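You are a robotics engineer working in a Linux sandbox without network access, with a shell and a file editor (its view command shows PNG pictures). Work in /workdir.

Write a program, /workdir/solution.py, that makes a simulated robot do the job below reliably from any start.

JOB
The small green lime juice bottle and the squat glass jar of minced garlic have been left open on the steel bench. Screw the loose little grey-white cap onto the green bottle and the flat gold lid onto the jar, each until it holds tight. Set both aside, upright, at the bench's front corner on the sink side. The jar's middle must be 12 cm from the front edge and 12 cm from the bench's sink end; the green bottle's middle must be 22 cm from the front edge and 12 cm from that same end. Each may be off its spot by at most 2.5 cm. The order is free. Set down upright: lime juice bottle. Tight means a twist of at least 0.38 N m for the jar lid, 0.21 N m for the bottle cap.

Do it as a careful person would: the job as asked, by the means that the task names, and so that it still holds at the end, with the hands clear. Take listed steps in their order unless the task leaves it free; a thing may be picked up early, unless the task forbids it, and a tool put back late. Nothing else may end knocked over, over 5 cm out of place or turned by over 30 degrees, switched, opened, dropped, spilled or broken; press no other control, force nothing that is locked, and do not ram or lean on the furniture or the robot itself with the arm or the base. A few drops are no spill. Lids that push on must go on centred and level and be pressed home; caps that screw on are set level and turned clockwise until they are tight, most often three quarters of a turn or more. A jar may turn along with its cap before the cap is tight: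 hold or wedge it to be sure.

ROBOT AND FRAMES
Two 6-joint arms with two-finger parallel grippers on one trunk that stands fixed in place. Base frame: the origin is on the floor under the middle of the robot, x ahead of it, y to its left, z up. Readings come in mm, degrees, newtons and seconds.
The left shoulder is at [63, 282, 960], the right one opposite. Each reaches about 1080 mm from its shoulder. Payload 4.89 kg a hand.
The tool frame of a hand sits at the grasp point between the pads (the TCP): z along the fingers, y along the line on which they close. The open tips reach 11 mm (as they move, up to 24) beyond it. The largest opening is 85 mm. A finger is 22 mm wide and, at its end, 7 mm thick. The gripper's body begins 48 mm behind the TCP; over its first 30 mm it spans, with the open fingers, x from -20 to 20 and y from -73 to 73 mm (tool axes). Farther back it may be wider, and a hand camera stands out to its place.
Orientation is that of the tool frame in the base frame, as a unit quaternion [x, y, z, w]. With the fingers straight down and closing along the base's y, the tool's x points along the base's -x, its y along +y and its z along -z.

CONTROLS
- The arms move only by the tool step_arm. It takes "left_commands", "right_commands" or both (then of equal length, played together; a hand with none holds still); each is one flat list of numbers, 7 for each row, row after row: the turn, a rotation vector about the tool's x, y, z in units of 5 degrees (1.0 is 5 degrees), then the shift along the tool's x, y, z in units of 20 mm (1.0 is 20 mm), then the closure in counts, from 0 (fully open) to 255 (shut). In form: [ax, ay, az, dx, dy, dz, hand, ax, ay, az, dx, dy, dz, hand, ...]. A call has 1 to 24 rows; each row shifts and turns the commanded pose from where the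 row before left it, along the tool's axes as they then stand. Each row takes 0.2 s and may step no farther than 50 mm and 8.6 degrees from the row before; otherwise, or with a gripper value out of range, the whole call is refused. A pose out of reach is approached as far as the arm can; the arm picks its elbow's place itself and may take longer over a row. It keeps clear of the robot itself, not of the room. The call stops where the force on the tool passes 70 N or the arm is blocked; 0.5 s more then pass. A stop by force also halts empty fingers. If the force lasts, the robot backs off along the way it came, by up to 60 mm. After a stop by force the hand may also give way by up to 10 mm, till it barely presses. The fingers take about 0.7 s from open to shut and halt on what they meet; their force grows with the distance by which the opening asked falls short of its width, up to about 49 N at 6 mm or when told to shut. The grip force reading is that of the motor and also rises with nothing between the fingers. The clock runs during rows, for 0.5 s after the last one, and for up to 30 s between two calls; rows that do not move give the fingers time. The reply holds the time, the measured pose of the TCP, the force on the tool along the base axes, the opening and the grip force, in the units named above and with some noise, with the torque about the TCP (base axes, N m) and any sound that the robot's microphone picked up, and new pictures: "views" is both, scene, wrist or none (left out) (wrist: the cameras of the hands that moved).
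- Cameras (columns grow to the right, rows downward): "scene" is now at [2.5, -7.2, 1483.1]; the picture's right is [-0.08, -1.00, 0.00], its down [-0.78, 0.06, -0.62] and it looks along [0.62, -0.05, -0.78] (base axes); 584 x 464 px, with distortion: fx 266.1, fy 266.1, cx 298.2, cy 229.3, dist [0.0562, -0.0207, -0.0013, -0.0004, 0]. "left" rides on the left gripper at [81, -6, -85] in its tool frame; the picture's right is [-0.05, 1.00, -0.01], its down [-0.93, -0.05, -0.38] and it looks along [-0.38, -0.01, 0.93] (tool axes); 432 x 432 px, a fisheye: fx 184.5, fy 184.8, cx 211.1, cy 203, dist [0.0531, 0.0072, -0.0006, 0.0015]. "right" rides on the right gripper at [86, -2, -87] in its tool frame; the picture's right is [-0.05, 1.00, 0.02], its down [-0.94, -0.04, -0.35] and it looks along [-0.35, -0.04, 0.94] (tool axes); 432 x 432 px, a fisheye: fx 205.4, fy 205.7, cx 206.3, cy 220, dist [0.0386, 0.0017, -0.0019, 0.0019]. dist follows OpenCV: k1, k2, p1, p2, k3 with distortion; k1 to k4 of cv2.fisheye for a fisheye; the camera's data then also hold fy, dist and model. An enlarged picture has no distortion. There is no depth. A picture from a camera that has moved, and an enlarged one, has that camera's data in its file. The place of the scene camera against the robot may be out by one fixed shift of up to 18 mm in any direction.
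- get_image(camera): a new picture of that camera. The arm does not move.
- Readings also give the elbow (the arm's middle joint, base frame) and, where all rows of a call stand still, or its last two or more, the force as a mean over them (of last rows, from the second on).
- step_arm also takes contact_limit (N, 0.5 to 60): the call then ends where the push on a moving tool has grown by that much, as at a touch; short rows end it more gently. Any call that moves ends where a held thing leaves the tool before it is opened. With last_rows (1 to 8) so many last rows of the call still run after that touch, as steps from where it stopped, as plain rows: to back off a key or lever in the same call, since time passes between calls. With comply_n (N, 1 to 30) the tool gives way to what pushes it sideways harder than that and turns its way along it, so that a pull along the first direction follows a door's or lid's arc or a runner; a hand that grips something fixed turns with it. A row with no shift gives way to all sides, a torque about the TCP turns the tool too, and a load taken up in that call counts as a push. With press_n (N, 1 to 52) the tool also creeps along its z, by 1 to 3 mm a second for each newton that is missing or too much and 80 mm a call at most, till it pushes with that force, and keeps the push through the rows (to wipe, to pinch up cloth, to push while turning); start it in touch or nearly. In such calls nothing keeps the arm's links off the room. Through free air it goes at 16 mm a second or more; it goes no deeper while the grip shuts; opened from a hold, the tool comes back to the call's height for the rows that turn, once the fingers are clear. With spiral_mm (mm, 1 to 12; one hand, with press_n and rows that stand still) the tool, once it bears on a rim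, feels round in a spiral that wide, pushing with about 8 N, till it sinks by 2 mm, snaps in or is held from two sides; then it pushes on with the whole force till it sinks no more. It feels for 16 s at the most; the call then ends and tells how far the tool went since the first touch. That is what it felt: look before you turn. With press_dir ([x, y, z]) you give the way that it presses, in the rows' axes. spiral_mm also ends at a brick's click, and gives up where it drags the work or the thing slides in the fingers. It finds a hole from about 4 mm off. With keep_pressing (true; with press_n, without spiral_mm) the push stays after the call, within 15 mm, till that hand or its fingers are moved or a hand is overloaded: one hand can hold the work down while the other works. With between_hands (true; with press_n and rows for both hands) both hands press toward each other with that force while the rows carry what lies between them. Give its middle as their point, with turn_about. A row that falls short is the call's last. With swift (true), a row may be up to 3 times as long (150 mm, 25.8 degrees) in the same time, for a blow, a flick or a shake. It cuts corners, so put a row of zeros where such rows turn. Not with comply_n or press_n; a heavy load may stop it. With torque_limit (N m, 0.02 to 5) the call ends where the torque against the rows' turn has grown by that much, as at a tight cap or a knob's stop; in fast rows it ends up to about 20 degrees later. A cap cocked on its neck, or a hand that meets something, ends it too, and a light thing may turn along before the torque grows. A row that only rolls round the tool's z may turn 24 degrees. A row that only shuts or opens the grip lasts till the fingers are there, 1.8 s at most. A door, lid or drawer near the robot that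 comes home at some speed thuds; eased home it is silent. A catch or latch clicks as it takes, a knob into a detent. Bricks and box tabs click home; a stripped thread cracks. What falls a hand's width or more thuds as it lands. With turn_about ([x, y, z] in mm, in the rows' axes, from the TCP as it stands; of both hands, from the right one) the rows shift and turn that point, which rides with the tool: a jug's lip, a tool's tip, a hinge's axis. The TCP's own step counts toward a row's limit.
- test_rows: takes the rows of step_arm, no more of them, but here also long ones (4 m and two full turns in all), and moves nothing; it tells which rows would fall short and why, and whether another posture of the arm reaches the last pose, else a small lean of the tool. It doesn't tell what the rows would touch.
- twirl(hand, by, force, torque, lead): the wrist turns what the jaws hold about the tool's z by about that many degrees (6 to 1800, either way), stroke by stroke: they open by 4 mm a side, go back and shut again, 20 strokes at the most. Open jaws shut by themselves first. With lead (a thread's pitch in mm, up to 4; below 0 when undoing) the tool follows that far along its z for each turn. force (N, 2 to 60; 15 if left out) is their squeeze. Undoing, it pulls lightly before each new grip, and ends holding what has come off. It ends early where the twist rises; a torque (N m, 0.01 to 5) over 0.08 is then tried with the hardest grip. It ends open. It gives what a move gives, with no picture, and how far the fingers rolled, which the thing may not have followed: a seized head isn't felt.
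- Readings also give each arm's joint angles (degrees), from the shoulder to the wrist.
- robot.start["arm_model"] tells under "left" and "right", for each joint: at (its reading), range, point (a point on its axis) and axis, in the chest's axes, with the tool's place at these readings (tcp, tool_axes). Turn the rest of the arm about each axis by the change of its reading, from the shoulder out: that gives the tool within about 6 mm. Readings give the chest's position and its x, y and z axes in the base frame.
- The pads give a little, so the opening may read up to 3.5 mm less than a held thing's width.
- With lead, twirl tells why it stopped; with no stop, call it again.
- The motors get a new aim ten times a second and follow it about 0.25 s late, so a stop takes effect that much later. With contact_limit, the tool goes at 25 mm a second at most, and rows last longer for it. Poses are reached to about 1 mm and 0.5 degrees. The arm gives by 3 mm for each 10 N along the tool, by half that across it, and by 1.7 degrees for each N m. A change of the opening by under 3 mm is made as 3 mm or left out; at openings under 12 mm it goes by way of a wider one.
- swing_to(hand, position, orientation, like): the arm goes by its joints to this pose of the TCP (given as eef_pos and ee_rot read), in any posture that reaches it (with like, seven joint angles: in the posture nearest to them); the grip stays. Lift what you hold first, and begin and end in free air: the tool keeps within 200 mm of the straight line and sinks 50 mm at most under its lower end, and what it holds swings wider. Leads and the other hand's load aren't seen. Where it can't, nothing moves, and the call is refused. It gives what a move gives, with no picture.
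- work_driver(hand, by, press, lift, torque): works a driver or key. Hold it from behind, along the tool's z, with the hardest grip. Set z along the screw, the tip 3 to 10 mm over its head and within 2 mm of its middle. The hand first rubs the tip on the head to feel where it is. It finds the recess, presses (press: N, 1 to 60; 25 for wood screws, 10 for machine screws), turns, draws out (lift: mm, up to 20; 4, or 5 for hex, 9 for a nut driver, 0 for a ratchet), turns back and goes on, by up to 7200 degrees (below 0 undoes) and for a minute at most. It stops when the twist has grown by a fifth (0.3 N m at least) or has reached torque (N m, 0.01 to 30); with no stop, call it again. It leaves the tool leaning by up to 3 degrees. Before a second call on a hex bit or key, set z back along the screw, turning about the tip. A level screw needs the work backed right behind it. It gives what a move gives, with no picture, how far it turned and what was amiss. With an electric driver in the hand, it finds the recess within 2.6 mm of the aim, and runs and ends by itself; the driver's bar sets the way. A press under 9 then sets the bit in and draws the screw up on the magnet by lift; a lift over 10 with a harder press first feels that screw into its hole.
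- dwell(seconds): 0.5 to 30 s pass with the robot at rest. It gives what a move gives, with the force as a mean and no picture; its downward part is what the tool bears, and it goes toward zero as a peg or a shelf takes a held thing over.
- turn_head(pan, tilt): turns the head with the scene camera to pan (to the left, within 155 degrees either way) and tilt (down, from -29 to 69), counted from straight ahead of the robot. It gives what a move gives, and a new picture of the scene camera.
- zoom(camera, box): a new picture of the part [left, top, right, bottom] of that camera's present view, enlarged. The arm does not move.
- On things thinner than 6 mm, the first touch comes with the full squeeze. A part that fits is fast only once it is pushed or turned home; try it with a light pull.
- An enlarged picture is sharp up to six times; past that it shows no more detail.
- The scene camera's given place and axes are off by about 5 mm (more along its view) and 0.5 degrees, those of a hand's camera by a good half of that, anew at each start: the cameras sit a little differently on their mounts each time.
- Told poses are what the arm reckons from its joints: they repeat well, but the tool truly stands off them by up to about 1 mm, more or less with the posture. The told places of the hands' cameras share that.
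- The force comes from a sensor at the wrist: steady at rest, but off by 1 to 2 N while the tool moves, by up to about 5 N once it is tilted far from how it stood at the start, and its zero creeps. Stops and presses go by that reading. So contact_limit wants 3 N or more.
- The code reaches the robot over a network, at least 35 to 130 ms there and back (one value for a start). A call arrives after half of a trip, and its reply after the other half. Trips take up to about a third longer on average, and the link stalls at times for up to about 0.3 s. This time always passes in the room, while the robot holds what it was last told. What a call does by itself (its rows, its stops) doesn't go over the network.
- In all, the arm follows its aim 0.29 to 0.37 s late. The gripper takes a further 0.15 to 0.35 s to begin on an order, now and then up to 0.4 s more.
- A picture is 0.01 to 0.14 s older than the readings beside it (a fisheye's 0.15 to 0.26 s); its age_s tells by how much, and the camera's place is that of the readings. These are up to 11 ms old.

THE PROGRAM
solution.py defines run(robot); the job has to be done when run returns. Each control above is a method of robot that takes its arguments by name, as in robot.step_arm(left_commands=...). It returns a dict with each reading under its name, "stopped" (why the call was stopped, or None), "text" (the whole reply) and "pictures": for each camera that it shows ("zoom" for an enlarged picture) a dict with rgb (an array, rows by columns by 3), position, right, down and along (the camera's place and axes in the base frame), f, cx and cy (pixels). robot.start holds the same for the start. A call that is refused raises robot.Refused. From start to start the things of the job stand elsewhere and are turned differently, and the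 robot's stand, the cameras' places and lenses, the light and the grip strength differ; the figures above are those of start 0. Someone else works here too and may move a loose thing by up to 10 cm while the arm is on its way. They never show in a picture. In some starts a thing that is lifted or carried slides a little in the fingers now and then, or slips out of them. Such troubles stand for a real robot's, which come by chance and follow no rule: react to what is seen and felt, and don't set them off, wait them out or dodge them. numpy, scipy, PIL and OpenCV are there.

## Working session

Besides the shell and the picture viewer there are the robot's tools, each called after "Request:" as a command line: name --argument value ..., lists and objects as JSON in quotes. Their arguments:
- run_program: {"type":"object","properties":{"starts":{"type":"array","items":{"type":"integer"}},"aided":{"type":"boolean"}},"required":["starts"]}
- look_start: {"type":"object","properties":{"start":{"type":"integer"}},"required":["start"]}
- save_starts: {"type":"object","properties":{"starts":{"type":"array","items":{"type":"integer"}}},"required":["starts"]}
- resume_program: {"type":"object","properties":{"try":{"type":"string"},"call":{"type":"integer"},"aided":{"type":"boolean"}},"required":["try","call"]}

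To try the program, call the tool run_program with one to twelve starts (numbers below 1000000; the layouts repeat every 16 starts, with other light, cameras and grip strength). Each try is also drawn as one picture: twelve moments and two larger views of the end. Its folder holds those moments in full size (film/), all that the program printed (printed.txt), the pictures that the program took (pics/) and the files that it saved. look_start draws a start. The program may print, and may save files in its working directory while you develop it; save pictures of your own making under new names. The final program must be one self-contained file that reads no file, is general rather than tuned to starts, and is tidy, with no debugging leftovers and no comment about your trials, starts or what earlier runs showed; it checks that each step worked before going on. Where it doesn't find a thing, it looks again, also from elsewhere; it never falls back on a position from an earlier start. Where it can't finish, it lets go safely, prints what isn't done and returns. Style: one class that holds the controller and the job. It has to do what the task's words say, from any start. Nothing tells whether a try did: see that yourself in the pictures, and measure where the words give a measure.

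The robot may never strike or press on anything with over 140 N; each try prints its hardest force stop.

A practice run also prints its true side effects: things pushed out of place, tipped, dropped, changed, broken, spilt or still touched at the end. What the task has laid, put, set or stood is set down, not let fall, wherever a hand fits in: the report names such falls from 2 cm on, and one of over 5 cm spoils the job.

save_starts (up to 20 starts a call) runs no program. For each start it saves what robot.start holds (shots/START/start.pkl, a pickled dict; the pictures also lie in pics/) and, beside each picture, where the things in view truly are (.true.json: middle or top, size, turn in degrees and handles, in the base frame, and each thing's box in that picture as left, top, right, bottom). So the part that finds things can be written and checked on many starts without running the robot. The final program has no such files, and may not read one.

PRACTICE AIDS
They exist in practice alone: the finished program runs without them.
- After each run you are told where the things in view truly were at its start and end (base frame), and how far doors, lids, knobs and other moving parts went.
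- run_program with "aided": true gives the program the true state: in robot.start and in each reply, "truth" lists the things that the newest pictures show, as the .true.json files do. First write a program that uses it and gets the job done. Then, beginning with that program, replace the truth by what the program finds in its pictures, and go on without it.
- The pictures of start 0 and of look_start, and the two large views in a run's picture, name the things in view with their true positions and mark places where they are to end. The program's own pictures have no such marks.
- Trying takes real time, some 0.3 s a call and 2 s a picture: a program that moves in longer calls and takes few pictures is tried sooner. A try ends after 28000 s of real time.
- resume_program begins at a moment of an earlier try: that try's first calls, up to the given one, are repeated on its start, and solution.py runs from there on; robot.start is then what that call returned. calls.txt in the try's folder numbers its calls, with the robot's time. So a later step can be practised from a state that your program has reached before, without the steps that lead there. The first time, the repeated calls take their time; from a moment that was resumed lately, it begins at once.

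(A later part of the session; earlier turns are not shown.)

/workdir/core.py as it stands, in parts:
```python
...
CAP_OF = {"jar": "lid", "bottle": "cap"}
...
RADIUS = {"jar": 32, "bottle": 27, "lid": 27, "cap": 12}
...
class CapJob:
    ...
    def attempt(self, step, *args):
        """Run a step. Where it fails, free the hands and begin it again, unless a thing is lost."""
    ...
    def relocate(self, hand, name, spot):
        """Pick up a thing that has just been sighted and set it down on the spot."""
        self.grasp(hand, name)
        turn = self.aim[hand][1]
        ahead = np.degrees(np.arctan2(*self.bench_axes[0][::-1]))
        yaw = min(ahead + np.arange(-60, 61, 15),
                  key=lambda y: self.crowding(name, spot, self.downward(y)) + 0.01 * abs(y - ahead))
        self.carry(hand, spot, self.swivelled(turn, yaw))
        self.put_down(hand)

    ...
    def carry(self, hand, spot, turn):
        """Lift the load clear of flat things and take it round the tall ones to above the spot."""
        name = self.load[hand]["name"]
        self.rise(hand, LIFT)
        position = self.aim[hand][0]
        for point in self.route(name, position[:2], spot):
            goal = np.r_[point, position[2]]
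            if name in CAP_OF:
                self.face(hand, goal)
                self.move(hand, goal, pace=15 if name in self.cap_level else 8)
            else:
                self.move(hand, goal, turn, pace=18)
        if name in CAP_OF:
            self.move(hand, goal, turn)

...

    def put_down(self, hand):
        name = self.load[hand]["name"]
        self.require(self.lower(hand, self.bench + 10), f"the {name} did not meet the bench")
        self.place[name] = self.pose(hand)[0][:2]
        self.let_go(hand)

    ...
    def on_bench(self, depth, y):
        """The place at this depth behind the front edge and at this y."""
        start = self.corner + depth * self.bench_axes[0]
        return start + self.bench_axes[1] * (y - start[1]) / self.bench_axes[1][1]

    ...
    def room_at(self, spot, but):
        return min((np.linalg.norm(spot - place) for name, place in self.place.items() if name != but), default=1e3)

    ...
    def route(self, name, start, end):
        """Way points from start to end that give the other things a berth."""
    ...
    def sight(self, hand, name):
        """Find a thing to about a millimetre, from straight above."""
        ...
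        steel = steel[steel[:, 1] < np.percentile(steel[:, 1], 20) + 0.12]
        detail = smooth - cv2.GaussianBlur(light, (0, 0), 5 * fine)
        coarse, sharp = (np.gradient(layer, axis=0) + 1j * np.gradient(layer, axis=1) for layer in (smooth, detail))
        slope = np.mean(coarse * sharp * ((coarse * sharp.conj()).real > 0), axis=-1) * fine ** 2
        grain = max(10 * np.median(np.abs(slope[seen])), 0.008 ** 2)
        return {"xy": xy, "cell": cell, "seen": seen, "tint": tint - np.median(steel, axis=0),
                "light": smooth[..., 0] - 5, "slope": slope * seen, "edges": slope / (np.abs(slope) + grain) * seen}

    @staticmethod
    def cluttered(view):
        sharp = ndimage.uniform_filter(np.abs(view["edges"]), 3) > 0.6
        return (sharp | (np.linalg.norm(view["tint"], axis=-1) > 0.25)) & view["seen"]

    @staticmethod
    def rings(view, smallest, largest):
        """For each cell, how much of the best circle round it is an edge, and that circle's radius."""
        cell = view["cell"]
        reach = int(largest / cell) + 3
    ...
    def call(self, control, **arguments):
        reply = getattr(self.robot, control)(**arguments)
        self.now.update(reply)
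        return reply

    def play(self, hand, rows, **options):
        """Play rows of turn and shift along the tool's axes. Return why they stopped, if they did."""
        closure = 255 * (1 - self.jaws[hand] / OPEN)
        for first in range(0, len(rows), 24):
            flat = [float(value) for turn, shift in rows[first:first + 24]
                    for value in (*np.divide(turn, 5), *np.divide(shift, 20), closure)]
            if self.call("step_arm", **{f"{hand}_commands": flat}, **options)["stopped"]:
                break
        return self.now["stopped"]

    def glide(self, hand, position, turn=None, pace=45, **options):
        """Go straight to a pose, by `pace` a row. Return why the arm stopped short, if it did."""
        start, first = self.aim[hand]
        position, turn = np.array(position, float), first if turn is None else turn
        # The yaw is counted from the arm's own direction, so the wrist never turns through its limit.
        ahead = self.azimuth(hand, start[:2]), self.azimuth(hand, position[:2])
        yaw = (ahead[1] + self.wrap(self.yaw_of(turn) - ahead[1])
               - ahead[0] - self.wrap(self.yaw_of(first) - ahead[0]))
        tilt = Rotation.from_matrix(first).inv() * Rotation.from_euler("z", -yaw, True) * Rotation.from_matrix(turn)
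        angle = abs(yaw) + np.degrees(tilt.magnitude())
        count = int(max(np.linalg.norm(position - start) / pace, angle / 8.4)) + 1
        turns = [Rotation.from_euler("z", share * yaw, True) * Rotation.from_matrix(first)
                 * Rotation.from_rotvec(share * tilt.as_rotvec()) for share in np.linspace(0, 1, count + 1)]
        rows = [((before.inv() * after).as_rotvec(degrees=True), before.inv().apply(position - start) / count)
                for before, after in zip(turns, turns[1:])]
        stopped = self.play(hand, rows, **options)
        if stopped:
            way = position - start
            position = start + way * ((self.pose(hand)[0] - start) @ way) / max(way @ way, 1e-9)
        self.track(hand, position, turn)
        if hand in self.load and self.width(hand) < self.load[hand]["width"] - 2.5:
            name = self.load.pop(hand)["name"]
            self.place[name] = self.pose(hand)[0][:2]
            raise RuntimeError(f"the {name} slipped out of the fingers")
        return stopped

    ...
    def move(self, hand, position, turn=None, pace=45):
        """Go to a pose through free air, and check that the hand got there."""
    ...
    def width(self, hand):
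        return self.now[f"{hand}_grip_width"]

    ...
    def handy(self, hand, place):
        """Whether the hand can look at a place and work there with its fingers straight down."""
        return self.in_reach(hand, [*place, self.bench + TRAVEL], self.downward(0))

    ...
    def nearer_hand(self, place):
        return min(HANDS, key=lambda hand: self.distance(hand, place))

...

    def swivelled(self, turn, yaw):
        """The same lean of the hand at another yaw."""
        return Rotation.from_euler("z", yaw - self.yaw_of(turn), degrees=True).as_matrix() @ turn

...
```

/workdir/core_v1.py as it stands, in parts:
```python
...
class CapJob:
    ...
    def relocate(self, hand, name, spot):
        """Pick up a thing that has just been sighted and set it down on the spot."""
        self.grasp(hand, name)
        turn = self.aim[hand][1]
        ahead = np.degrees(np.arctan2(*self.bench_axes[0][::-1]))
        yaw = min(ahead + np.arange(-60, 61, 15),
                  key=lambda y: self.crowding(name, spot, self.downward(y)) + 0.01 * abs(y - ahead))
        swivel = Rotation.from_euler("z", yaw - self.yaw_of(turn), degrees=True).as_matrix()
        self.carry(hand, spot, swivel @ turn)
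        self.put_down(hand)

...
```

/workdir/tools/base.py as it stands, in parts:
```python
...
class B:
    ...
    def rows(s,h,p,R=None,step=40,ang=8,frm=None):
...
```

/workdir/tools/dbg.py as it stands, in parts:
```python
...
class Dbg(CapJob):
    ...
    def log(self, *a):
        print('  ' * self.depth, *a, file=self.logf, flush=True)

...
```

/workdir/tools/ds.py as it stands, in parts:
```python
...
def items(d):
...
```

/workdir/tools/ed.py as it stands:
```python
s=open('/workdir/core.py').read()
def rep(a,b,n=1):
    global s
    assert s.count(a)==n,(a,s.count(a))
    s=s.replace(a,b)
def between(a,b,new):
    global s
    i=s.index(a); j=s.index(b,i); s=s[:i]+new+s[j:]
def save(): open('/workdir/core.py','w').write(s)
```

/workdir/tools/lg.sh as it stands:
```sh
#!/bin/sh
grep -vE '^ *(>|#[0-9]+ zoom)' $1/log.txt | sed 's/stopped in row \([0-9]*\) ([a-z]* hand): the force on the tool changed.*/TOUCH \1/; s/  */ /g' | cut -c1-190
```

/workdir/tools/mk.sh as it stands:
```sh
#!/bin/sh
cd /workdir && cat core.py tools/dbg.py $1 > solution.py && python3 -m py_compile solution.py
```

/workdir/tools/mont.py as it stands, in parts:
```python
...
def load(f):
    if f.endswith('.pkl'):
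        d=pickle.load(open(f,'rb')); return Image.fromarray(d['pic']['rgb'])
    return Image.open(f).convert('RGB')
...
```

```bash
cd /workdir && tools/lg.sh runs/022_start36 | grep -B17 -A8 'carry.*slipped' | cut -c1-170
```

```text
 #269 t497 l 1 [649.6, 270.1, 1044.3] yaw -54.3 F [0.2, -0.4, 0.3] M [0.06, 0.01, 0.03] w 74.4 
 < confirm left bottle place [650.03 270.14] err [0.03, -0.86]
 #271 t502 l 18 {'contact_limit': 4} [650.0, 270.1, 956.3] yaw -54.3 F [0.7, -0.1, -0.2] M [0.01, 0.08, 0.01] w 74.4 
 #272 t504 l 1 [649.9, 270.1, 956.6] yaw -54.3 F [0.7, 0.1, -0.1] M [0.0, 0.11, 0.02] w 48.7 
 T lime juice bottle [650.0, 270.0, 946.0] yaw -173.0 tilt 0 [904.0, 989.0] 
 T bottle cap [650.0, 270.0, 989.0] yaw 137.0 tilt 0 [977.0, 1000.0] 
 #273 t505 l 1 [649.9, 270.1, 956.5] yaw -54.3 F [0.2, 0.0, 2.6] M [0.03, 0.07, 0.01] w 49.3 
 < grasp left bottle 52.72197877802125 place [650.03 270.14] err [0.03, 0.14]
 #274 t506 l 2 [649.1, 270.3, 974.3] yaw -54.3 F [0.4, -0.6, -1.4] M [0.1, 0.04, 0.01] w 49.3 
 T lime juice bottle [649.0, 270.0, 964.0] yaw -173.0 tilt 0 [921.0, 1006.0] 
 T bottle cap [649.0, 270.0, 1007.0] yaw 137.0 tilt 0 [995.0, 1018.0] 
 #275 t510 l 15 [650.2, 270.4, 974.0] yaw 69.5 F [0.3, -0.5, -1.3] M [0.08, 0.03, 0.01] w 49.3 
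 T lime juice bottle [650.0, 270.0, 964.0] yaw -50.0 tilt 0 [921.0, 1006.0] 
 T bottle cap [650.0, 270.0, 1006.0] yaw -100.0 tilt 0 [995.0, 1018.0] 
 #276 t513 l 20 [575.4, 71.0, 975.6] yaw 69.4 F [1.4, -0.4, 1.7] M [-0.01, 0.06, 0.02] w 34.1 stopped in row 15 (left hand): the held thing left the tool; the commanded p
 T lime juice bottle [582.0, 59.0, 929.0] yaw -7.0 tilt 97 [891.0, 966.0] 
 T bottle cap [575.0, 18.0, 924.0] yaw 6.0 tilt 97 [907.0, 941.0] 
 ! carry RuntimeError('the bottle slipped out of the fingers')
 ! relocate RuntimeError('the bottle slipped out of the fingers')
 ! tighten RuntimeError('the bottle slipped out of the fingers')
 #277 t514 l 1 [575.5, 70.9, 975.5] yaw 69.4 F [0.7, -0.4, 0.1] M [0.04, 0.1, 0.01] w 52.1 
 T lime juice bottle [585.0, 62.0, 928.0] yaw -9.0 tilt 91 [893.0, 963.0] 
 T bottle cap [578.0, 19.0, 927.0] yaw -7.0 tilt 91 [912.0, 942.0] 
 #278 t516 l 3 [575.2, 71.3, 1064.7] yaw 69.4 F [0.6, -0.6, -0.4] M [0.08, 0.06, 0.01] w 52.1 
 #279 t519 l 11 [430.2, 483.6, 1230.1] yaw -0.1 F [0.4, -0.7, 0.0] M [0.09, 0.02, 0.0] w 85.2 
 < clear_hands 
```

```bash
cd /workdir && python3 - <<'E'
import re,glob
for d in sorted(glob.glob('runs/01[12569]_*')+glob.glob('runs/02[02]_*')):
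    L=[re.sub(' +',' ',l) for l in open(d+'/log.txt').read().split('\n')]
    for i,l in enumerate(L):
        m=re.search(r"! carry.*the (\w+) slipped",l)
        if m:
            key={'jar':'T garlic','bottle':'T lime','lid':'T jar lid','cap':'T bottle cap'}[m.group(1)]
            calls=[k for k in range(i-14,i) if re.match(r' #\d+ t',L[k])]
            a,b=L[calls[-2]],L[calls[-1]]
            f=lambda x: re.search(r'(\[.*?\] yaw \S+)',x).group(1)+' w'+re.search(r' w (\S+)',x).group(1)
            T=[x for x in L[calls[-1]:i] if key in x]; T0=[x for x in L[:calls[-1]] if key in x][-1]
            g=lambda x: re.search(r'(\[.*?\] yaw \S+ tilt \d+)',x).group(1).replace('.0','')
            print(d[5:],m.group(1),f(a),'->',f(b),(re.findall(r'row \d+',b) or [''])[0],'Fz',re.search(r'F \[.*?,.*?,(.*?)\]',b).group(1),'|',g(T0),'->',g(T[-1]) if T else '')
E
```

```text
Traceback (most recent call last):
  File "<stdin>", line 7, in <module>
KeyError: 'load'
```

```bash
cd /workdir && cat > tools/slips.py <<'E'
import re,glob,sys
for d in sys.argv[1:]:
    L=[re.sub(' +',' ',l) for l in open(d+'/log.txt').read().split('\n')]
    for i,l in enumerate(L):
        m=re.search(r"! carry.*the (\w+) slipped",l)
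        if m:
            name=[x for x in L[:i] if '> grasp' in x][-1].split()[-1]
            key={'jar':'T garlic','bottle':'T lime','lid':'T jar lid','cap':'T bottle cap'}[name]
            calls=[k for k in range(i-14,i) if re.match(r' #\d+ t',L[k])]
            a,b=L[calls[-2]],L[calls[-1]]
            f=lambda x: str([round(float(v)) for v in re.search(r'\[(.*?)\] yaw',x).group(1).split(',')]).replace(' ','')+' y%.0f'%float(re.search(r'yaw (\S+)',x).group(1))+' w'+re.search(r' w (\S+)',x).group(1)
            T=[x for x in L[calls[-1]:i] if key in x]; T0=[x for x in L[:calls[-1]] if key in x][-1]
            g=lambda x: re.search(r'(\[.*?\] yaw \S+ tilt \d+)',x).group(1).replace('.0','').replace(', ',',')
            print(d[5:].replace('_start','/'),name,f(a),'>',f(b),(re.findall(r'row \d+',b) or [''])[0],'Fz'+re.search(r'F \[.*?,.*?,(.*?)\]',b).group(1),'|',g(T0),'>',g(T[-1]) if T else '')
E
python3 tools/slips.py runs/01[12569]_* runs/02[02]_*
```

```text
011/4 bottle [649,271,1025] y-54 w15.1 > [650,270,1027] y-54 w0.0 row 1 Fz 0.3 | [649,270,947] yaw -172 tilt 2 > [650,271,946] yaw -172 tilt 1
011/4 bottle [651,270,1023] y-44 w23.5 > [596,118,1024] y-19 w0.0 row 8 Fz 3.0 | [650,271,964] yaw -171 tilt 0 > [602,145,951] yaw -158 tilt 31
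011/7 bottle [629,2,1007] y96 w25.2 > [715,-138,1010] y49 w0.0 row 8 Fz 0.5 | [629,2,950] yaw 82 tilt 0 > [710,-108,938] yaw 48 tilt 32
011/8 bottle [549,206,1031] y36 w24.8 > [588,14,1030] y0 w0.0 row 10 Fz 0.0 | [549,206,971] yaw 85 tilt 0 > [562,91,934] yaw -156 tilt 101
012/12 jar [620,0,967] y37 w65.6 > [620,0,986] y37 w57.6 row 2 Fz 1.9 | [621,-1,962] yaw -144 tilt 0 > 
012/15 jar [620,-90,953] y30 w66.0 > [628,0,954] y4 w55.9 row 6 Fz 1.7 | [619,-90,946] yaw -53 tilt 0 > [628,0,928] yaw -76 tilt 0
012/8 bottle [591,-2,1040] y38 w18.0 > [591,-2,1040] y38 w0.0 row 1 Fz 0.4 | [594,-6,955] yaw 50 tilt 5 > [600,-13,953] yaw 59 tilt 0
012/8 bottle [600,-14,1040] y87 w17.6 > [600,-14,1040] y87 w0.0 row 1 Fz 0.6 | [601,-18,955] yaw 58 tilt 6 > [602,-17,953] yaw 60 tilt 0
015/16 jar [574,1,906] y39 w61.9 > [575,1,924] y39 w57.2 row 2 Fz -0.6 | [573,0,899] yaw -158 tilt 0 > [572,-2,899] yaw -157 tilt 0
015/17 bottle [689,208,1002] y-49 w23.7 > [647,80,1003] y-17 w17.8 row 9 Fz 0.5 | [689,209,933] yaw -70 tilt 1 > [663,125,915] yaw -48 tilt 0
015/23 lid [719,-64,930] y-37 w56.0 > [719,32,929] y-87 w0.8 row 7 Fz -0.2 | [720,-64,915] yaw -97 tilt 0 > [721,5,897] yaw -131 tilt 0
015/27 bottle [861,235,1035] y-53 w25.5 > [861,235,1053] y-53 w20.4 row 2 Fz -0.3 | [861,236,962] yaw -47 tilt 0 > [861,235,962] yaw -46 tilt 0
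016/21 jar [556,0,915] y60 w61.2 > [567,-82,915] y47 w55.4 row 5 Fz 0.5 | [556,0,908] yaw -107 tilt 0 > [579,-73,890] yaw -108 tilt 0
016/28 jar [626,-2,984] y37 w65.5 > [650,-126,984] y24 w60.9 row 8 Fz 0.1 | [625,-1,980] yaw -144 tilt 0 > [657,-121,962] yaw -146 tilt 0
016/30 jar [630,41,910] y-64 w59.9 > [630,41,928] y-64 w55.2 row 2 Fz 0.0 | [630,41,904] yaw -14 tilt 0 > [632,39,904] yaw -14 tilt 0
016/33 bottle [624,-2,1003] y76 w23.6 > [656,-76,1003] y42 w18.4 row 5 Fz -0.1 | [624,-1,933] yaw -32 tilt 0 > [641,-41,915] yaw -51 tilt 0
016/36 bottle [650,270,1033] y-54 w23.6 > [609,162,1033] y-32 w18.9 row 7 Fz 0.3 | [649,270,964] yaw -172 tilt 0 > [625,202,946] yaw -163 tilt 0
016/36 bottle [548,-1,1034] y41 w23.6 > [594,-100,1033] y29 w18.9 row 7 Fz -0.7 | [549,0,964] yaw -121 tilt 0 > [620,-114,928] yaw -141 tilt 96
019/36 bottle [548,-1,974] y114 w47.1 > [707,-347,974] y114 w44.3  Fz -1.4 | [548,-1,964] yaw -43 tilt 0 > [703,-340,946] yaw -43 tilt 0
019/36 bottle [717,-332,974] y-63 w47.1 > [551,2,975] y-64 w40.3 row 21 Fz -0.4 | [717,-331,963] yaw 49 tilt 0 > [561,-18,946] yaw 51 tilt 0
019/36 bottle [562,-20,956] y39 w49.9 > [562,-20,974] y39 w45.3 row 2 Fz 0.3 | [562,-20,946] yaw 51 tilt 0 > [562,-20,946] yaw 61 tilt 0
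020/20 lid [584,-262,943] y97 w56.4 > [602,-185,942] y51 w2.0 row 6 Fz 0.0 | [584,-260,927] yaw 108 tilt 0 > [594,-225,909] yaw 86 tilt 0
022/36 bottle [650,270,974] y70 w49.3 > [575,71,976] y69 w34.1 row 15 Fz 1.7 | [650,270,964] yaw -50 tilt 0 > [582,59,929] yaw -7 tilt 97
```

```bash
cd /workdir && PYTHONPATH=tools python3 - <<'E'
from ed import *
between('''        position = self.aim[hand][0]
        for point in self.route''','''    def put_down''','''        position = self.aim[hand][0]
        for point in self.route(name, position[:2], spot):
            self.move(hand, [*point, position[2]], turn, pace=10 if name in CAP_OF else 18)

''')
between('''    def swivelled''','''    @staticmethod
    def yaw_of''','')
rep('''        self.carry(hand, spot, self.swivelled(turn, yaw))
''','''        swivel = Rotation.from_euler("z", yaw - self.yaw_of(turn), degrees=True).as_matrix()
        self.carry(hand, spot, swivel @ turn)
''')
between('''        for first in range(0, len(rows), 24):''','''    def glide''','''        # The grip on the bottle is checked after each row, so that it cannot be dragged over if it slips.
        batch = 1 if hand in self.load and self.load[hand]["name"] == "bottle" and not options else 24
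        for first in range(0, len(rows), batch):
            flat = [float(value) for turn, shift in rows[first:first + batch]
                    for value in (*np.divide(turn, 5), *np.divide(shift, 20), closure)]
            if self.call("step_arm", **{f"{hand}_commands": flat}, **options)["stopped"] or self.slipped(hand):
                break
        return self.now["stopped"]

    def slipped(self, hand):
        return hand in self.load and self.width(hand) < self.load[hand]["width"] - 1.5

''')
rep('''        if hand in self.load and self.width(hand) < self.load[hand]["width"] - 2.5:
''','''        if self.slipped(hand):
''')
save()
E
python3 - <<'E'
import re,glob
import numpy as np
R={}
for d in sorted(glob.glob('/workdir/runs/01[569]_*')+glob.glob('/workdir/runs/02[02]_*')):
    w=None;name=None
    for l in open(d+'/log.txt'):
        m=re.search(r'#(\d+) t\d+ .* w ([\d.]+)',l)
        if m:
            w=float(m.group(2))
            if name and w0+8>w: dev.append((round(w-w0,1),d[-11:],m.group(1)))
            elif name: R.setdefault(name,[]).append(min(dev)); name=None
        if '< grasp' in l: name=l.split()[3]; w0=w; dev=[(0,'','')]
        if 'slipped' in l: name=None
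for k,v in R.items(): print(k,len(v),sorted(v)[:5])
E
cat > /tmp/x.py <<'E'

def run(robot):
    j = Dbg(robot)
    j.attempt(j.find_bench)
    for name in RADIUS:
        j.attempt(j.find, name)
    j.attempt(j.put_cap_on, 'bottle')
    for name, n in (('bottle', 14),):
        home = j.place[name].copy()
        hand = j.nearer_hand(home)
        spots = [j.on_bench(d, y) for d in (100, 130, 160) for y in range(-300, 451, 20)]
        spots = [s for s in spots if j.handy(hand, s) and 150 < np.linalg.norm(s - home) < 330]
        away = max(spots, key=lambda s: min(j.room_at(s, name), 130) - 0.05 * abs(s[1]))
        for i in range(n):
            def step():
                j.sight(hand, name)
                j.relocate(hand, name, home if i % 2 else away)
            if not j.attempt(step) or j.T['lime juice bottle']['tilt'] > 20:
                break
TRIES = 4
E
tools/mk.sh /tmp/x.py; sed -n '/def glide/,/def move/p' core.py | tail -22
```

```text
lid 54 [(-1.1, '016_start28', '58'), (-0.8, '016_start32', '100'), (-0.6, '020_start30', '197'), (-0.4, '015_start20', '65'), (-0.4, '015_start23', '100')]
jar 50 [(-1.4, '015_start16', '111'), (-0.8, '015_start25', '106'), (-0.6, '016_start33', '107'), (-0.5, '016_start30', '137'), (-0.4, '016_start21', '94')]
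cap 93 [(-0.6, '015_start20', '205'), (-0.6, '015_start20', '242'), (-0.6, '020_start20', '104'), (-0.4, '015_start16', '248'), (-0.4, '015_start17', '174')]
bottle 51 [(-0.6, '019_start36', '33'), (0, '', ''), (0, '', ''), (0, '', ''), (0, '', '')]
                 * Rotation.from_rotvec(share * tilt.as_rotvec()) for share in np.linspace(0, 1, count + 1)]
        rows = [((before.inv() * after).as_rotvec(degrees=True), before.inv().apply(position - start) / count)
                for before, after in zip(turns, turns[1:])]
        stopped = self.play(hand, rows, **options)
        if stopped:
            way = position - start
            position = start + way * ((self.pose(hand)[0] - start) @ way) / max(way @ way, 1e-9)
        self.track(hand, position, turn)
        if self.slipped(hand):
            name = self.load.pop(hand)["name"]
            self.place[name] = self.pose(hand)[0][:2]
            raise RuntimeError(f"the {name} slipped out of the fingers")
        return stopped

    def track(self, hand, position, turn):
        """Note the commanded pose, drawn toward the measured one so that the two cannot drift apart."""
        measured, measured_turn = self.pose(hand)
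        shift, twist = measured - position, Rotation.from_matrix(turn.T @ measured_turn).as_rotvec()
        share = 0.25 if np.linalg.norm(shift) < 2.5 and np.degrees(np.linalg.norm(twist)) < 1.5 else 1
        self.aim[hand] = position + share * shift, turn @ Rotation.from_rotvec(share * twist).as_matrix()

    def move(self, hand, position, turn=None, pace=45):
```

Request:
run_program --starts '[36,33]' --aided true

```text
start 36: the program ran to its end; ended at 653 s after 504 calls; force stops 0; side effects: none; picture: runs/023_start36/film.png
truly, at the start (base frame, mm): lime juice bottle middle [650.0, 271.0, 946.0], turned -173.0 degrees; garlic jar middle [584.0, 86.0, 927.0], turned 70.0 degrees; packing bench top [905.0, 356.0, 904.0], turned -89.0 degrees; bottle cap middle [620.0, 338.0, 915.0], turned -136.0 degrees; jar lid middle [623.0, -99.0, 909.0], turned -102.0 degrees; returned clamshell lid middle [835.0, 412.0, 969.0], turned to -0.0 degrees (shut 0.0, open 150.0); mouldy strawberry middle [815.0, 389.0, 921.0], turned -157.0 degrees; strawberry middle [838.0, 364.0, 923.0], turned 26.0 degrees; strawberry middle [796.0, 450.0, 923.0], turned 27.0 degrees; stirring paddle middle [790.0, -3.0, 908.0], turned -89.0 degrees; returned clamshell middle [835.0, 412.0, 928.0], turned -63.0 degrees
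truly, at the end (base frame, mm): lime juice bottle middle [651.0, 271.0, 946.0], turned 171.0 degrees; garlic jar middle [584.0, 86.0, 927.0], turned 70.0 degrees; packing bench top [905.0, 356.0, 904.0], turned -89.0 degrees; bottle cap middle [651.0, 271.0, 989.0], turned 124.0 degrees; mouldy strawberry middle [815.0, 389.0, 921.0], turned -157.0 degrees; returned clamshell lid middle [835.0, 412.0, 969.0], turned to -0.0 degrees (shut 0.0, open 150.0); strawberry middle [838.0, 364.0, 923.0], turned 26.0 degrees; strawberry middle [796.0, 450.0, 923.0], turned 27.0 degrees; returned clamshell middle [835.0, 412.0, 928.0], turned -63.0 degrees; strawberry middle [875.0, 375.0, 922.0], turned -152.0 degrees; strawberry middle [855.0, 428.0, 922.0], turned 27.0 degrees; strawberry middle [830.0, 458.0, 923.0], turned -155.0 degrees; stirring paddle middle [790.0, -3.0, 908.0], turned -89.0 degrees; jar lid middle [623.0, -99.0, 909.0], turned -102.0 degrees; colander middle [994.0, 87.0, 966.0], turned -29.0 degrees; strawberry middle [1050.0, 308.0, 922.0], turned 13.0 degrees
truly, parts that move: returned clamshell lid turns from 0 (shut) to 150 (open) degrees: -0 at the start, -0 to -0 on the way, -0 at the end; top supply cabinet drawer slides from 0 (shut) to 475 (open) mm: 0 at the start, 0 to 0 on the way, 0 at the end; second supply cabinet drawer slides from 0 (shut) to 475 (open) mm: 0 at the start, 0 to 0 on the way, 0 at the end; empty clamshell lid turns from 0 (shut) to 150 (open) degrees: -0 at the start, -0 to -0 on the way, -0 at the end
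Trouble: the bottle slipped out of the fingers

start 33: the program ran to its end; ended at 742 s after 529 calls; force stops 0; side effects: none; picture: runs/023_start33/film.png
truly, at the start (base frame, mm): lime juice bottle middle [689.0, 209.0, 915.0], turned -70.0 degrees; garlic jar middle [725.0, -48.0, 895.0], turned -120.0 degrees; packing bench top [965.0, 306.0, 873.0], turned -89.0 degrees; bottle cap middle [687.0, 307.0, 884.0], turned -130.0 degrees; jar lid middle [700.0, -143.0, 878.0], turned -92.0 degrees
truly, at the end (base frame, mm): lime juice bottle middle [690.0, 210.0, 915.0], turned 100.0 degrees; garlic jar middle [725.0, -48.0, 895.0], turned -120.0 degrees; packing bench top [965.0, 306.0, 873.0], turned -89.0 degrees; bottle cap middle [690.0, 210.0, 958.0], turned -107.0 degrees; strawberry middle [885.0, 329.0, 891.0], turned -12.0 degrees; mouldy strawberry middle [882.0, 362.0, 889.0], turned 165.0 degrees; returned clamshell lid middle [912.0, 368.0, 936.0], turned to -0.0 degrees (shut 0.0, open 150.0); strawberry middle [920.0, 315.0, 890.0], turned 170.0 degrees; stirring paddle middle [831.0, -44.0, 877.0], turned -64.0 degrees; returned clamshell middle [912.0, 368.0, 896.0], turned -101.0 degrees; strawberry middle [936.0, 368.0, 891.0], turned -11.0 degrees; strawberry middle [904.0, 420.0, 891.0], turned -11.0 degrees; strawberry middle [935.0, 406.0, 891.0], turned 167.0 degrees; jar lid middle [700.0, -143.0, 878.0], turned -92.0 degrees; colander middle [1039.0, 59.0, 933.0], turned -68.0 degrees; strawberry middle [1106.0, 259.0, 890.0], turned 13.0 degrees
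truly, parts that move: top supply cabinet drawer slides from 0 (shut) to 461 (open) mm: 0 at the start, 0 to 0 on the way, 0 at the end; second supply cabinet drawer slides from 0 (shut) to 461 (open) mm: 0 at the start, 0 to 0 on the way, 0 at the end; returned clamshell lid turns from 0 (shut) to 150 (open) degrees: -0 at the start, -0 to -0 on the way, -0 at the end; empty clamshell lid turns from 0 (shut) to 150 (open) degrees: -0 at the start, -0 to -0 on the way, -0 at the end
Trouble: the cap slid in the fingers
```

```bash
cd /workdir && wc -l core.py && sed -n 1,330p core.py
```

```text
961 core.py
"""Screw the lid onto the garlic jar and the cap onto the lime juice bottle, and set both aside.

Lengths are in mm, angles in degrees, forces in N and twists in N m. Places are in the base frame.
"""
import cv2
import numpy as np
from scipy import ndimage, optimize
from scipy.spatial.transform import Rotation

HANDS = ("left", "right")
OTHER = {"left": "right", "right": "left"}
CAP_OF = {"jar": "lid", "bottle": "cap"}
TIGHT = {"jar": 0.38, "bottle": 0.21}
GOAL = {"jar": (120, 120), "bottle": (220, 120)}  # from the front edge, from the sink end

# Rough sizes. They guide the search; whatever has to be exact is seen or felt.
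RADIUS = {"jar": 32, "bottle": 27, "lid": 27, "cap": 12}
HEIGHT = {"jar": 47, "bottle": 86, "lid": 10.5, "cap": 23}
SINK = {"jar": 4, "bottle": 8.5}  # how far a centred cap drops over the neck
GRIP_LEVEL = {"jar": 30, "bottle": 48, "lid": 21, "cap": 26.5}  # of the tool's point over the foot
BERTH = {"jar": 95, "bottle": 112, "lid": 0, "cap": 60}  # room that a laden hand leaves a thing
BEVEL = 4  # width of the bench's rounded edge
WORKTOP = (760, 1020)  # the bench's top is sought between these heights
CORNER_AREA = (740, -200), (370, 520)  # middle and half size of the area in which its corner is sought

PALM = 48  # from the tool's point back to the gripper's body
TRAVEL = 160  # height of an empty hand over the bench
LIFT = 18  # height of a carried thing over the bench
HOLD_DEPTH = 70  # this near the front edge, a level hand's camera hangs clear of the bench
OPEN, SHUT = 85.0, 0.0
STILL = (0, 0, 0), (0, 0, 0)  # a row with no turn and no shift
TRIES = 14


class CapJob:
    """Drives both arms, finds the things and does the job."""

    def __init__(self, robot):
        self.robot = robot
        self.now = dict(robot.start)
        self.aim = {hand: self.pose(hand) for hand in HANDS}
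        self.jaws = dict.fromkeys(HANDS, OPEN)
        self.mount = {hand: self.camera_on_tool(hand) for hand in HANDS}
        self.arm = {hand: self.arm_sizes(hand) for hand in HANDS}
        self.camera_error = {}
        self.scene_error = np.zeros(2)
        self.bench = float(np.mean(WORKTOP))
        self.corner = None
        self.bench_axes = None
        self.place = {}
        self.clutter = {}
        self.cap_level = {}
        self.cap_width = {}
        self.load = {}
        self.holder = None
        self.interrupted = False
        self.tight = set()
        self.aside = set()

    # ------------------------------------------------------------------ the job

    def run(self):
        if self.attempt(self.find_bench):
            for name in RADIUS:
                self.attempt(self.find, name)
            for vessel in CAP_OF:
                self.attempt(self.finish, vessel)
            for vessel in sorted(self.aside):
                self.attempt(self.set_aside, vessel)
        self.attempt(self.clear_hands)
        undone = [f"the {v} is not closed tight" for v in CAP_OF if v not in self.tight]
        undone += [f"the {v} is not on its spot" for v in CAP_OF if v not in self.aside]
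        print("Not done: " + "; ".join(undone) if undone else "Both are closed tight and set aside.")

    def attempt(self, step, *args):
        """Run a step. Where it fails, free the hands and begin it again, unless a thing is lost."""
        for _ in range(TRIES):
            try:
                if self.interrupted:
                    self.clear_hands()
                self.interrupted = True
                step(*args)
                self.interrupted = False
                return True
            except (RuntimeError, self.robot.Refused) as trouble:
                print("Trouble:", trouble)
            except LookupError as trouble:
                print("Giving up:", trouble)
                break
        return False

    def finish(self, vessel):
        """Do what is left to do for one vessel."""
        if vessel not in self.cap_level:
            self.put_cap_on(vessel)
        if vessel not in self.tight:
            self.tighten(vessel)
        self.set_aside(vessel)

    def find_bench(self):
        """Feel the bench's height and measure its front corner on the sink side."""
        hand = "right"
        self.clear_hands()
        tiles = self.scene_tiles()
        corner, axes = self.find_corner(tiles, *CORNER_AREA)
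        middle = corner + np.array([150, 150]) @ axes
        pictures = []
        for side in (-90, 90):
            self.camera_over(hand, middle, WORKTOP[1] + 130, self.azimuth(hand, middle) + side)
            pictures.append(self.snap(hand, [*middle, self.bench], 28))
        view = self.plan_view(pictures[1:], middle, self.bench, 170, 1.0)
        room = ndimage.distance_transform_edt(~self.cluttered(view) & view["seen"])
        worth = np.minimum(room, 110) - 0.2 * np.linalg.norm(view["xy"] - middle, axis=-1)
        best = np.unravel_index(worth.argmax(), worth.shape)
        self.require(room[best] > 65, "no bare place on the bench to touch")
        spot = view["xy"][best]
        self.move(hand, [*spot, WORKTOP[1] + 20], self.downward(0))
        self.require(self.lower(hand, WORKTOP[0], pace=5), "the bench was not felt")
        self.rise(hand, 4)
        self.bench = self.feel_height(hand, self.pose(hand)[0][2] - 12)
        rough = self.find_corner(tiles, *CORNER_AREA)[0]
        (first, axes), (second, other_axes) = (self.find_corner([p], rough + 130, 250) for p in pictures)
        self.require(np.linalg.norm(first - second) < 30, "the views of the corner disagree")
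        axes = axes + other_axes
        self.corner, self.bench_axes = (first + second) / 2, axes / np.linalg.norm(axes[0])
        self.scene_error = self.corner - rough
        self.rise_clear(hand)
        self.survey(tiles)

    def put_cap_on(self, vessel):
        """Set the cap on the vessel's neck and run it most of the way down the thread."""
        cap = CAP_OF[vessel]
        hand = self.gather(vessel)
        sighted = self.sight(hand, vessel)
        rim = self.feel_rim(hand, vessel)
        self.pinpoint(hand, vessel)
        self.require(np.linalg.norm(self.place[vessel] - sighted) < 4, f"the {vessel} is no longer where it was")
        self.sight(hand, cap)
        self.pinpoint(hand, cap)
        hang = self.grasp(hand, cap)
        position, turn = self.pose(hand)
        offset = np.array([(self.place[cap] - position[:2]) @ turn[:2, 0], 0, hang])
        as_taken = self.cap_in_hand(hand, cap, hang)

        yaw = self.free_side(hand, vessel)
        turn = self.downward(yaw)
        self.carry(hand, self.place[vessel] - self.camera_offset(hand, vessel, turn), turn)
        self.rise(hand, rim + hang + 7 - self.aim[hand][0][2])
        seen = self.measure(hand, vessel, self.place[vessel])
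        self.require(seen is not None, f"the {vessel} is no longer where it was")
        self.place[vessel] = seen + turn[:2, :2] @ self.camera_error[hand, vessel]
        turn = self.downward(self.azimuth(hand, self.place[vessel]) + 100)
        self.move(hand, np.r_[self.place[vessel], rim + 7] - turn @ offset, turn, pace=20)
        slid = np.linalg.norm(self.cap_in_hand(hand, cap, hang) - as_taken)
        self.require(slid < 1.5, f"the {cap} slid in the fingers")

        self.seat(hand, vessel, rim, offset)
        self.start_thread(hand, cap)
        self.cap_level[vessel] = self.pose(hand)[0][2] - self.bench
        self.cap_width[vessel] = self.width(hand)
        del self.place[cap]
        self.let_go(hand)

    def tighten(self, vessel):
        """Hold the vessel with one hand and turn its cap home with the other."""
        cap = CAP_OF[vessel]
        hand = self.nearer_hand(self.whereabouts(vessel))
        spot = self.holding_spot(vessel)
        if np.linalg.norm(self.sight(hand, vessel) - spot) > 8:
            self.relocate(hand, vessel, spot)
            self.sight(hand, vessel)
        place = self.place[vessel]
        self.require(np.linalg.norm(place - spot) < 12, f"the {vessel} is not where it can be held")
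        wound_back = self.downward(self.azimuth(hand, place) + 60)
        self.move(hand, [*place, self.bench + TRAVEL], wound_back)
        self.hold(OTHER[hand], vessel)
        self.set_jaws(hand, 2 * RADIUS[cap] + 16)
        level = self.bench + self.cap_level[vessel]
        self.move(hand, [*place, level + 35])
        self.require(not self.lower(hand, level), f"the fingers met the {cap}'s top")
        rest = self.twist(hand)
        self.set_jaws(hand, SHUT)
        if self.width(hand) < self.cap_width[vessel] - 3:
            del self.cap_level[vessel]
            raise RuntimeError(f"the {cap} has come off")
        self.require(self.turn_home(hand, vessel, rest) > 1.1 * TIGHT[vessel], f"the {cap} does not come tight")
        self.tight.add(vessel)
        self.let_go(hand)
        self.end_hold()

    def set_aside(self, vessel):
        """Stand the vessel on its spot, unless it is seen to stand there."""
        goal = self.corner + np.array(GOAL[vessel]) @ self.bench_axes
        hand = self.nearer_hand(goal)
        self.aside.discard(vessel)
        if not self.handy(hand, self.whereabouts(vessel)):
            self.bring_to_middle(vessel)
        if np.linalg.norm(self.sight(hand, vessel) - goal) > 8:
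            self.relocate(hand, vessel, goal)
            self.require(np.linalg.norm(self.sight(hand, vessel) - goal) < 8, f"the {vessel} is off its spot")
        self.aside.add(vessel)

    # ------------------------------------------------------------------ parts of the job

    def gather(self, vessel):
        """See that one hand can reach the vessel and its cap, with room to turn. Return that hand."""
        pair = (vessel, CAP_OF[vessel])
        places = [self.whereabouts(name) for name in pair]
        hand = min(HANDS, key=lambda h: max(self.distance(h, place) for place in places))
        neighbours = [self.place[name] for name in CAP_OF if name != vessel and name in self.place]
        hemmed_in = any(np.linalg.norm(other - places[0]) < 95 for other in neighbours)
        for name, place in zip(pair, places):
            if not self.handy(hand, place) or (name == vessel and hemmed_in):
                self.bring_to_middle(name)
        return hand

    def bring_to_middle(self, name):
        """Move a thing to a free place that both hands can reach."""
        hand = self.nearer_hand(self.place[name])
        self.sight(hand, name)
        spots = [self.on_bench(depth, y) for depth in (100, 130, 160) for y in range(-100, 101, 20)]
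        spots = [spot for spot in spots if all(self.handy(h, spot) for h in HANDS)]
        self.require(spots, "no place that both hands can reach")
        spot = max(spots, key=lambda s: min(self.room_at(s, name), 150) - 0.1 * abs(s[1]))
        self.relocate(hand, name, spot)

    def holding_spot(self, vessel):
        """A free place by the front edge, between the arms."""
        spots = [self.on_bench(HOLD_DEPTH, y) for y in range(-160, 161, 20)]
        spot = max(spots, key=lambda s: min(self.room_at(s, vessel), 150) - 0.1 * abs(s[1]))
        self.require(self.room_at(spot, vessel) > 105, f"no room to hold the {vessel}")
        return spot

    def feel_rim(self, hand, vessel):
        """Touch the vessel's rim with the fingertips and return its height."""
        place, expected = self.place[vessel], self.bench + HEIGHT[vessel]
        self.set_jaws(hand, 2 * RADIUS[CAP_OF[vessel]] - 17)
        self.move(hand, [*place, self.bench + TRAVEL], self.grip_turn(hand, vessel, expected))
        self.move(hand, [*place, expected + 42])
        rim = self.feel_height(hand, expected + 8)
        self.rise_clear(hand)
        return rim

    def seat(self, hand, vessel, rim, offset):
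        """Lower the cap where the neck most likely is, again and again, until it drops over it."""
        turn = self.aim[hand][1]
        on_rim = np.r_[self.place[vessel], rim] - turn @ offset
        cell, play = 0.2, 0.75
        grid = np.moveaxis(np.mgrid[-4:4:cell, -4:4:cell], 0, -1)
        chance = (1 + np.sum(grid ** 2, axis=-1) / 0.5) ** -2
        for _ in range(24):
            odds = ndimage.gaussian_filter(chance, 0.5 / cell)
            trial = grid[np.unravel_index(odds.argmax(), odds.shape)]
            self.move(hand, on_rim + np.r_[trial, 3], turn)
            self.require(self.lower(hand, on_rim[2] - SINK[vessel] - 4, pace=1.2, force=3), "the neck was not felt")
            reached = self.pose(hand)[0] - on_rim
            if reached[2] < -0.6 * SINK[vessel]:
                self.place[vessel] = self.place[vessel] + reached[:2]
                return
            chance[np.linalg.norm(grid - reached[:2], axis=-1) < play] *= 0.1
            self.rise(hand, 3 - reached[2])
        raise RuntimeError(f"the {CAP_OF[vessel]} does not drop over the neck")

    def start_thread(self, hand, cap):
        """Turn the seated cap until it is felt to go down. The press keeps the vessel from turning along."""
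        position, turn = self.aim[hand]
        sunk = 0
        for force in (10, 18, 26):
            self.press(hand, force)
            before = self.pose(hand)[0][2]
            jammed = self.roll(hand, 210, 15, press_n=force, torque_limit=0.15)
            sunk += before - self.pose(hand)[0][2]
            self.press(hand, 1)
            if sunk > 0.8:
                return
            if jammed:
                self.move(hand, position, turn)
                break
            self.regrip(hand, cap, turn)
        raise RuntimeError(f"the {cap} does not run on the thread")

    def turn_home(self, hand, vessel, rest):
        """Turn the gripped cap to its stop. Return the greatest steady twist that it bore."""
        tight, wound_back = TIGHT[vessel], self.aim[hand][1]
        for _ in range(3):
            if self.roll(hand, 144, 1.5, lead=3, torque_limit=tight):
                break
            self.regrip(hand, CAP_OF[vessel], wound_back)
        twists = [0]
        for _ in range(45):
            self.roll(hand, 0.7, 0.7, lead=3)
            twists.append(self.twist(hand) - rest)
            at_stop = twists[-1] - twists[-2] > 0.08
            if twists[-1] > (1.6 if at_stop else 2.5) * tight:
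                break
        return max(twists)

    def regrip(self, hand, cap, turn):
        self.set_jaws(hand, self.width(hand) + 10)
        self.move(hand, self.aim[hand][0], turn)
        self.close_on(hand, cap)

    def hold(self, hand, vessel):
        """Take the vessel's body from the front, the hand nearly level and its camera underneath."""
        goal, way_in, turn = self.holding_poses(hand, self.place[vessel])
        self.holder = hand, way_in
        for position in way_in:
            self.move(hand, position, turn)
        self.confirm(OTHER[hand], vessel)
        self.require(not self.glide(hand, goal, pace=5, contact_limit=6), "the holding hand met something")
        self.close_on(hand, vessel)

    def holding_poses(self, hand, place):
        inward, up = np.r_[self.bench_axes[0], 0], np.array([0, 0, 1.0])
        dip = np.radians(10)
        along, camera = np.cos(dip) * inward - np.sin(dip) * up, -np.sin(dip) * inward - np.cos(dip) * up
        goal = np.r_[place, self.bench + 21]
        aside = np.array([0, np.sign(self.arm[hand]["base"][1]), 0])
        way_in = [goal - 80 * inward + 140 * up + 170 * aside, goal - 70 * inward + 10 * up]
        return goal, way_in, np.column_stack([camera, np.cross(along, camera), along])

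    def end_hold(self):
        hand, way_in = self.holder
        self.set_jaws(hand, OPEN)
        if self.pose(hand)[0][2] < way_in[0][2] - 10:
            for position in reversed(way_in):
                self.move(hand, position, pace=25)
        self.holder = None
        self.park(hand)
```

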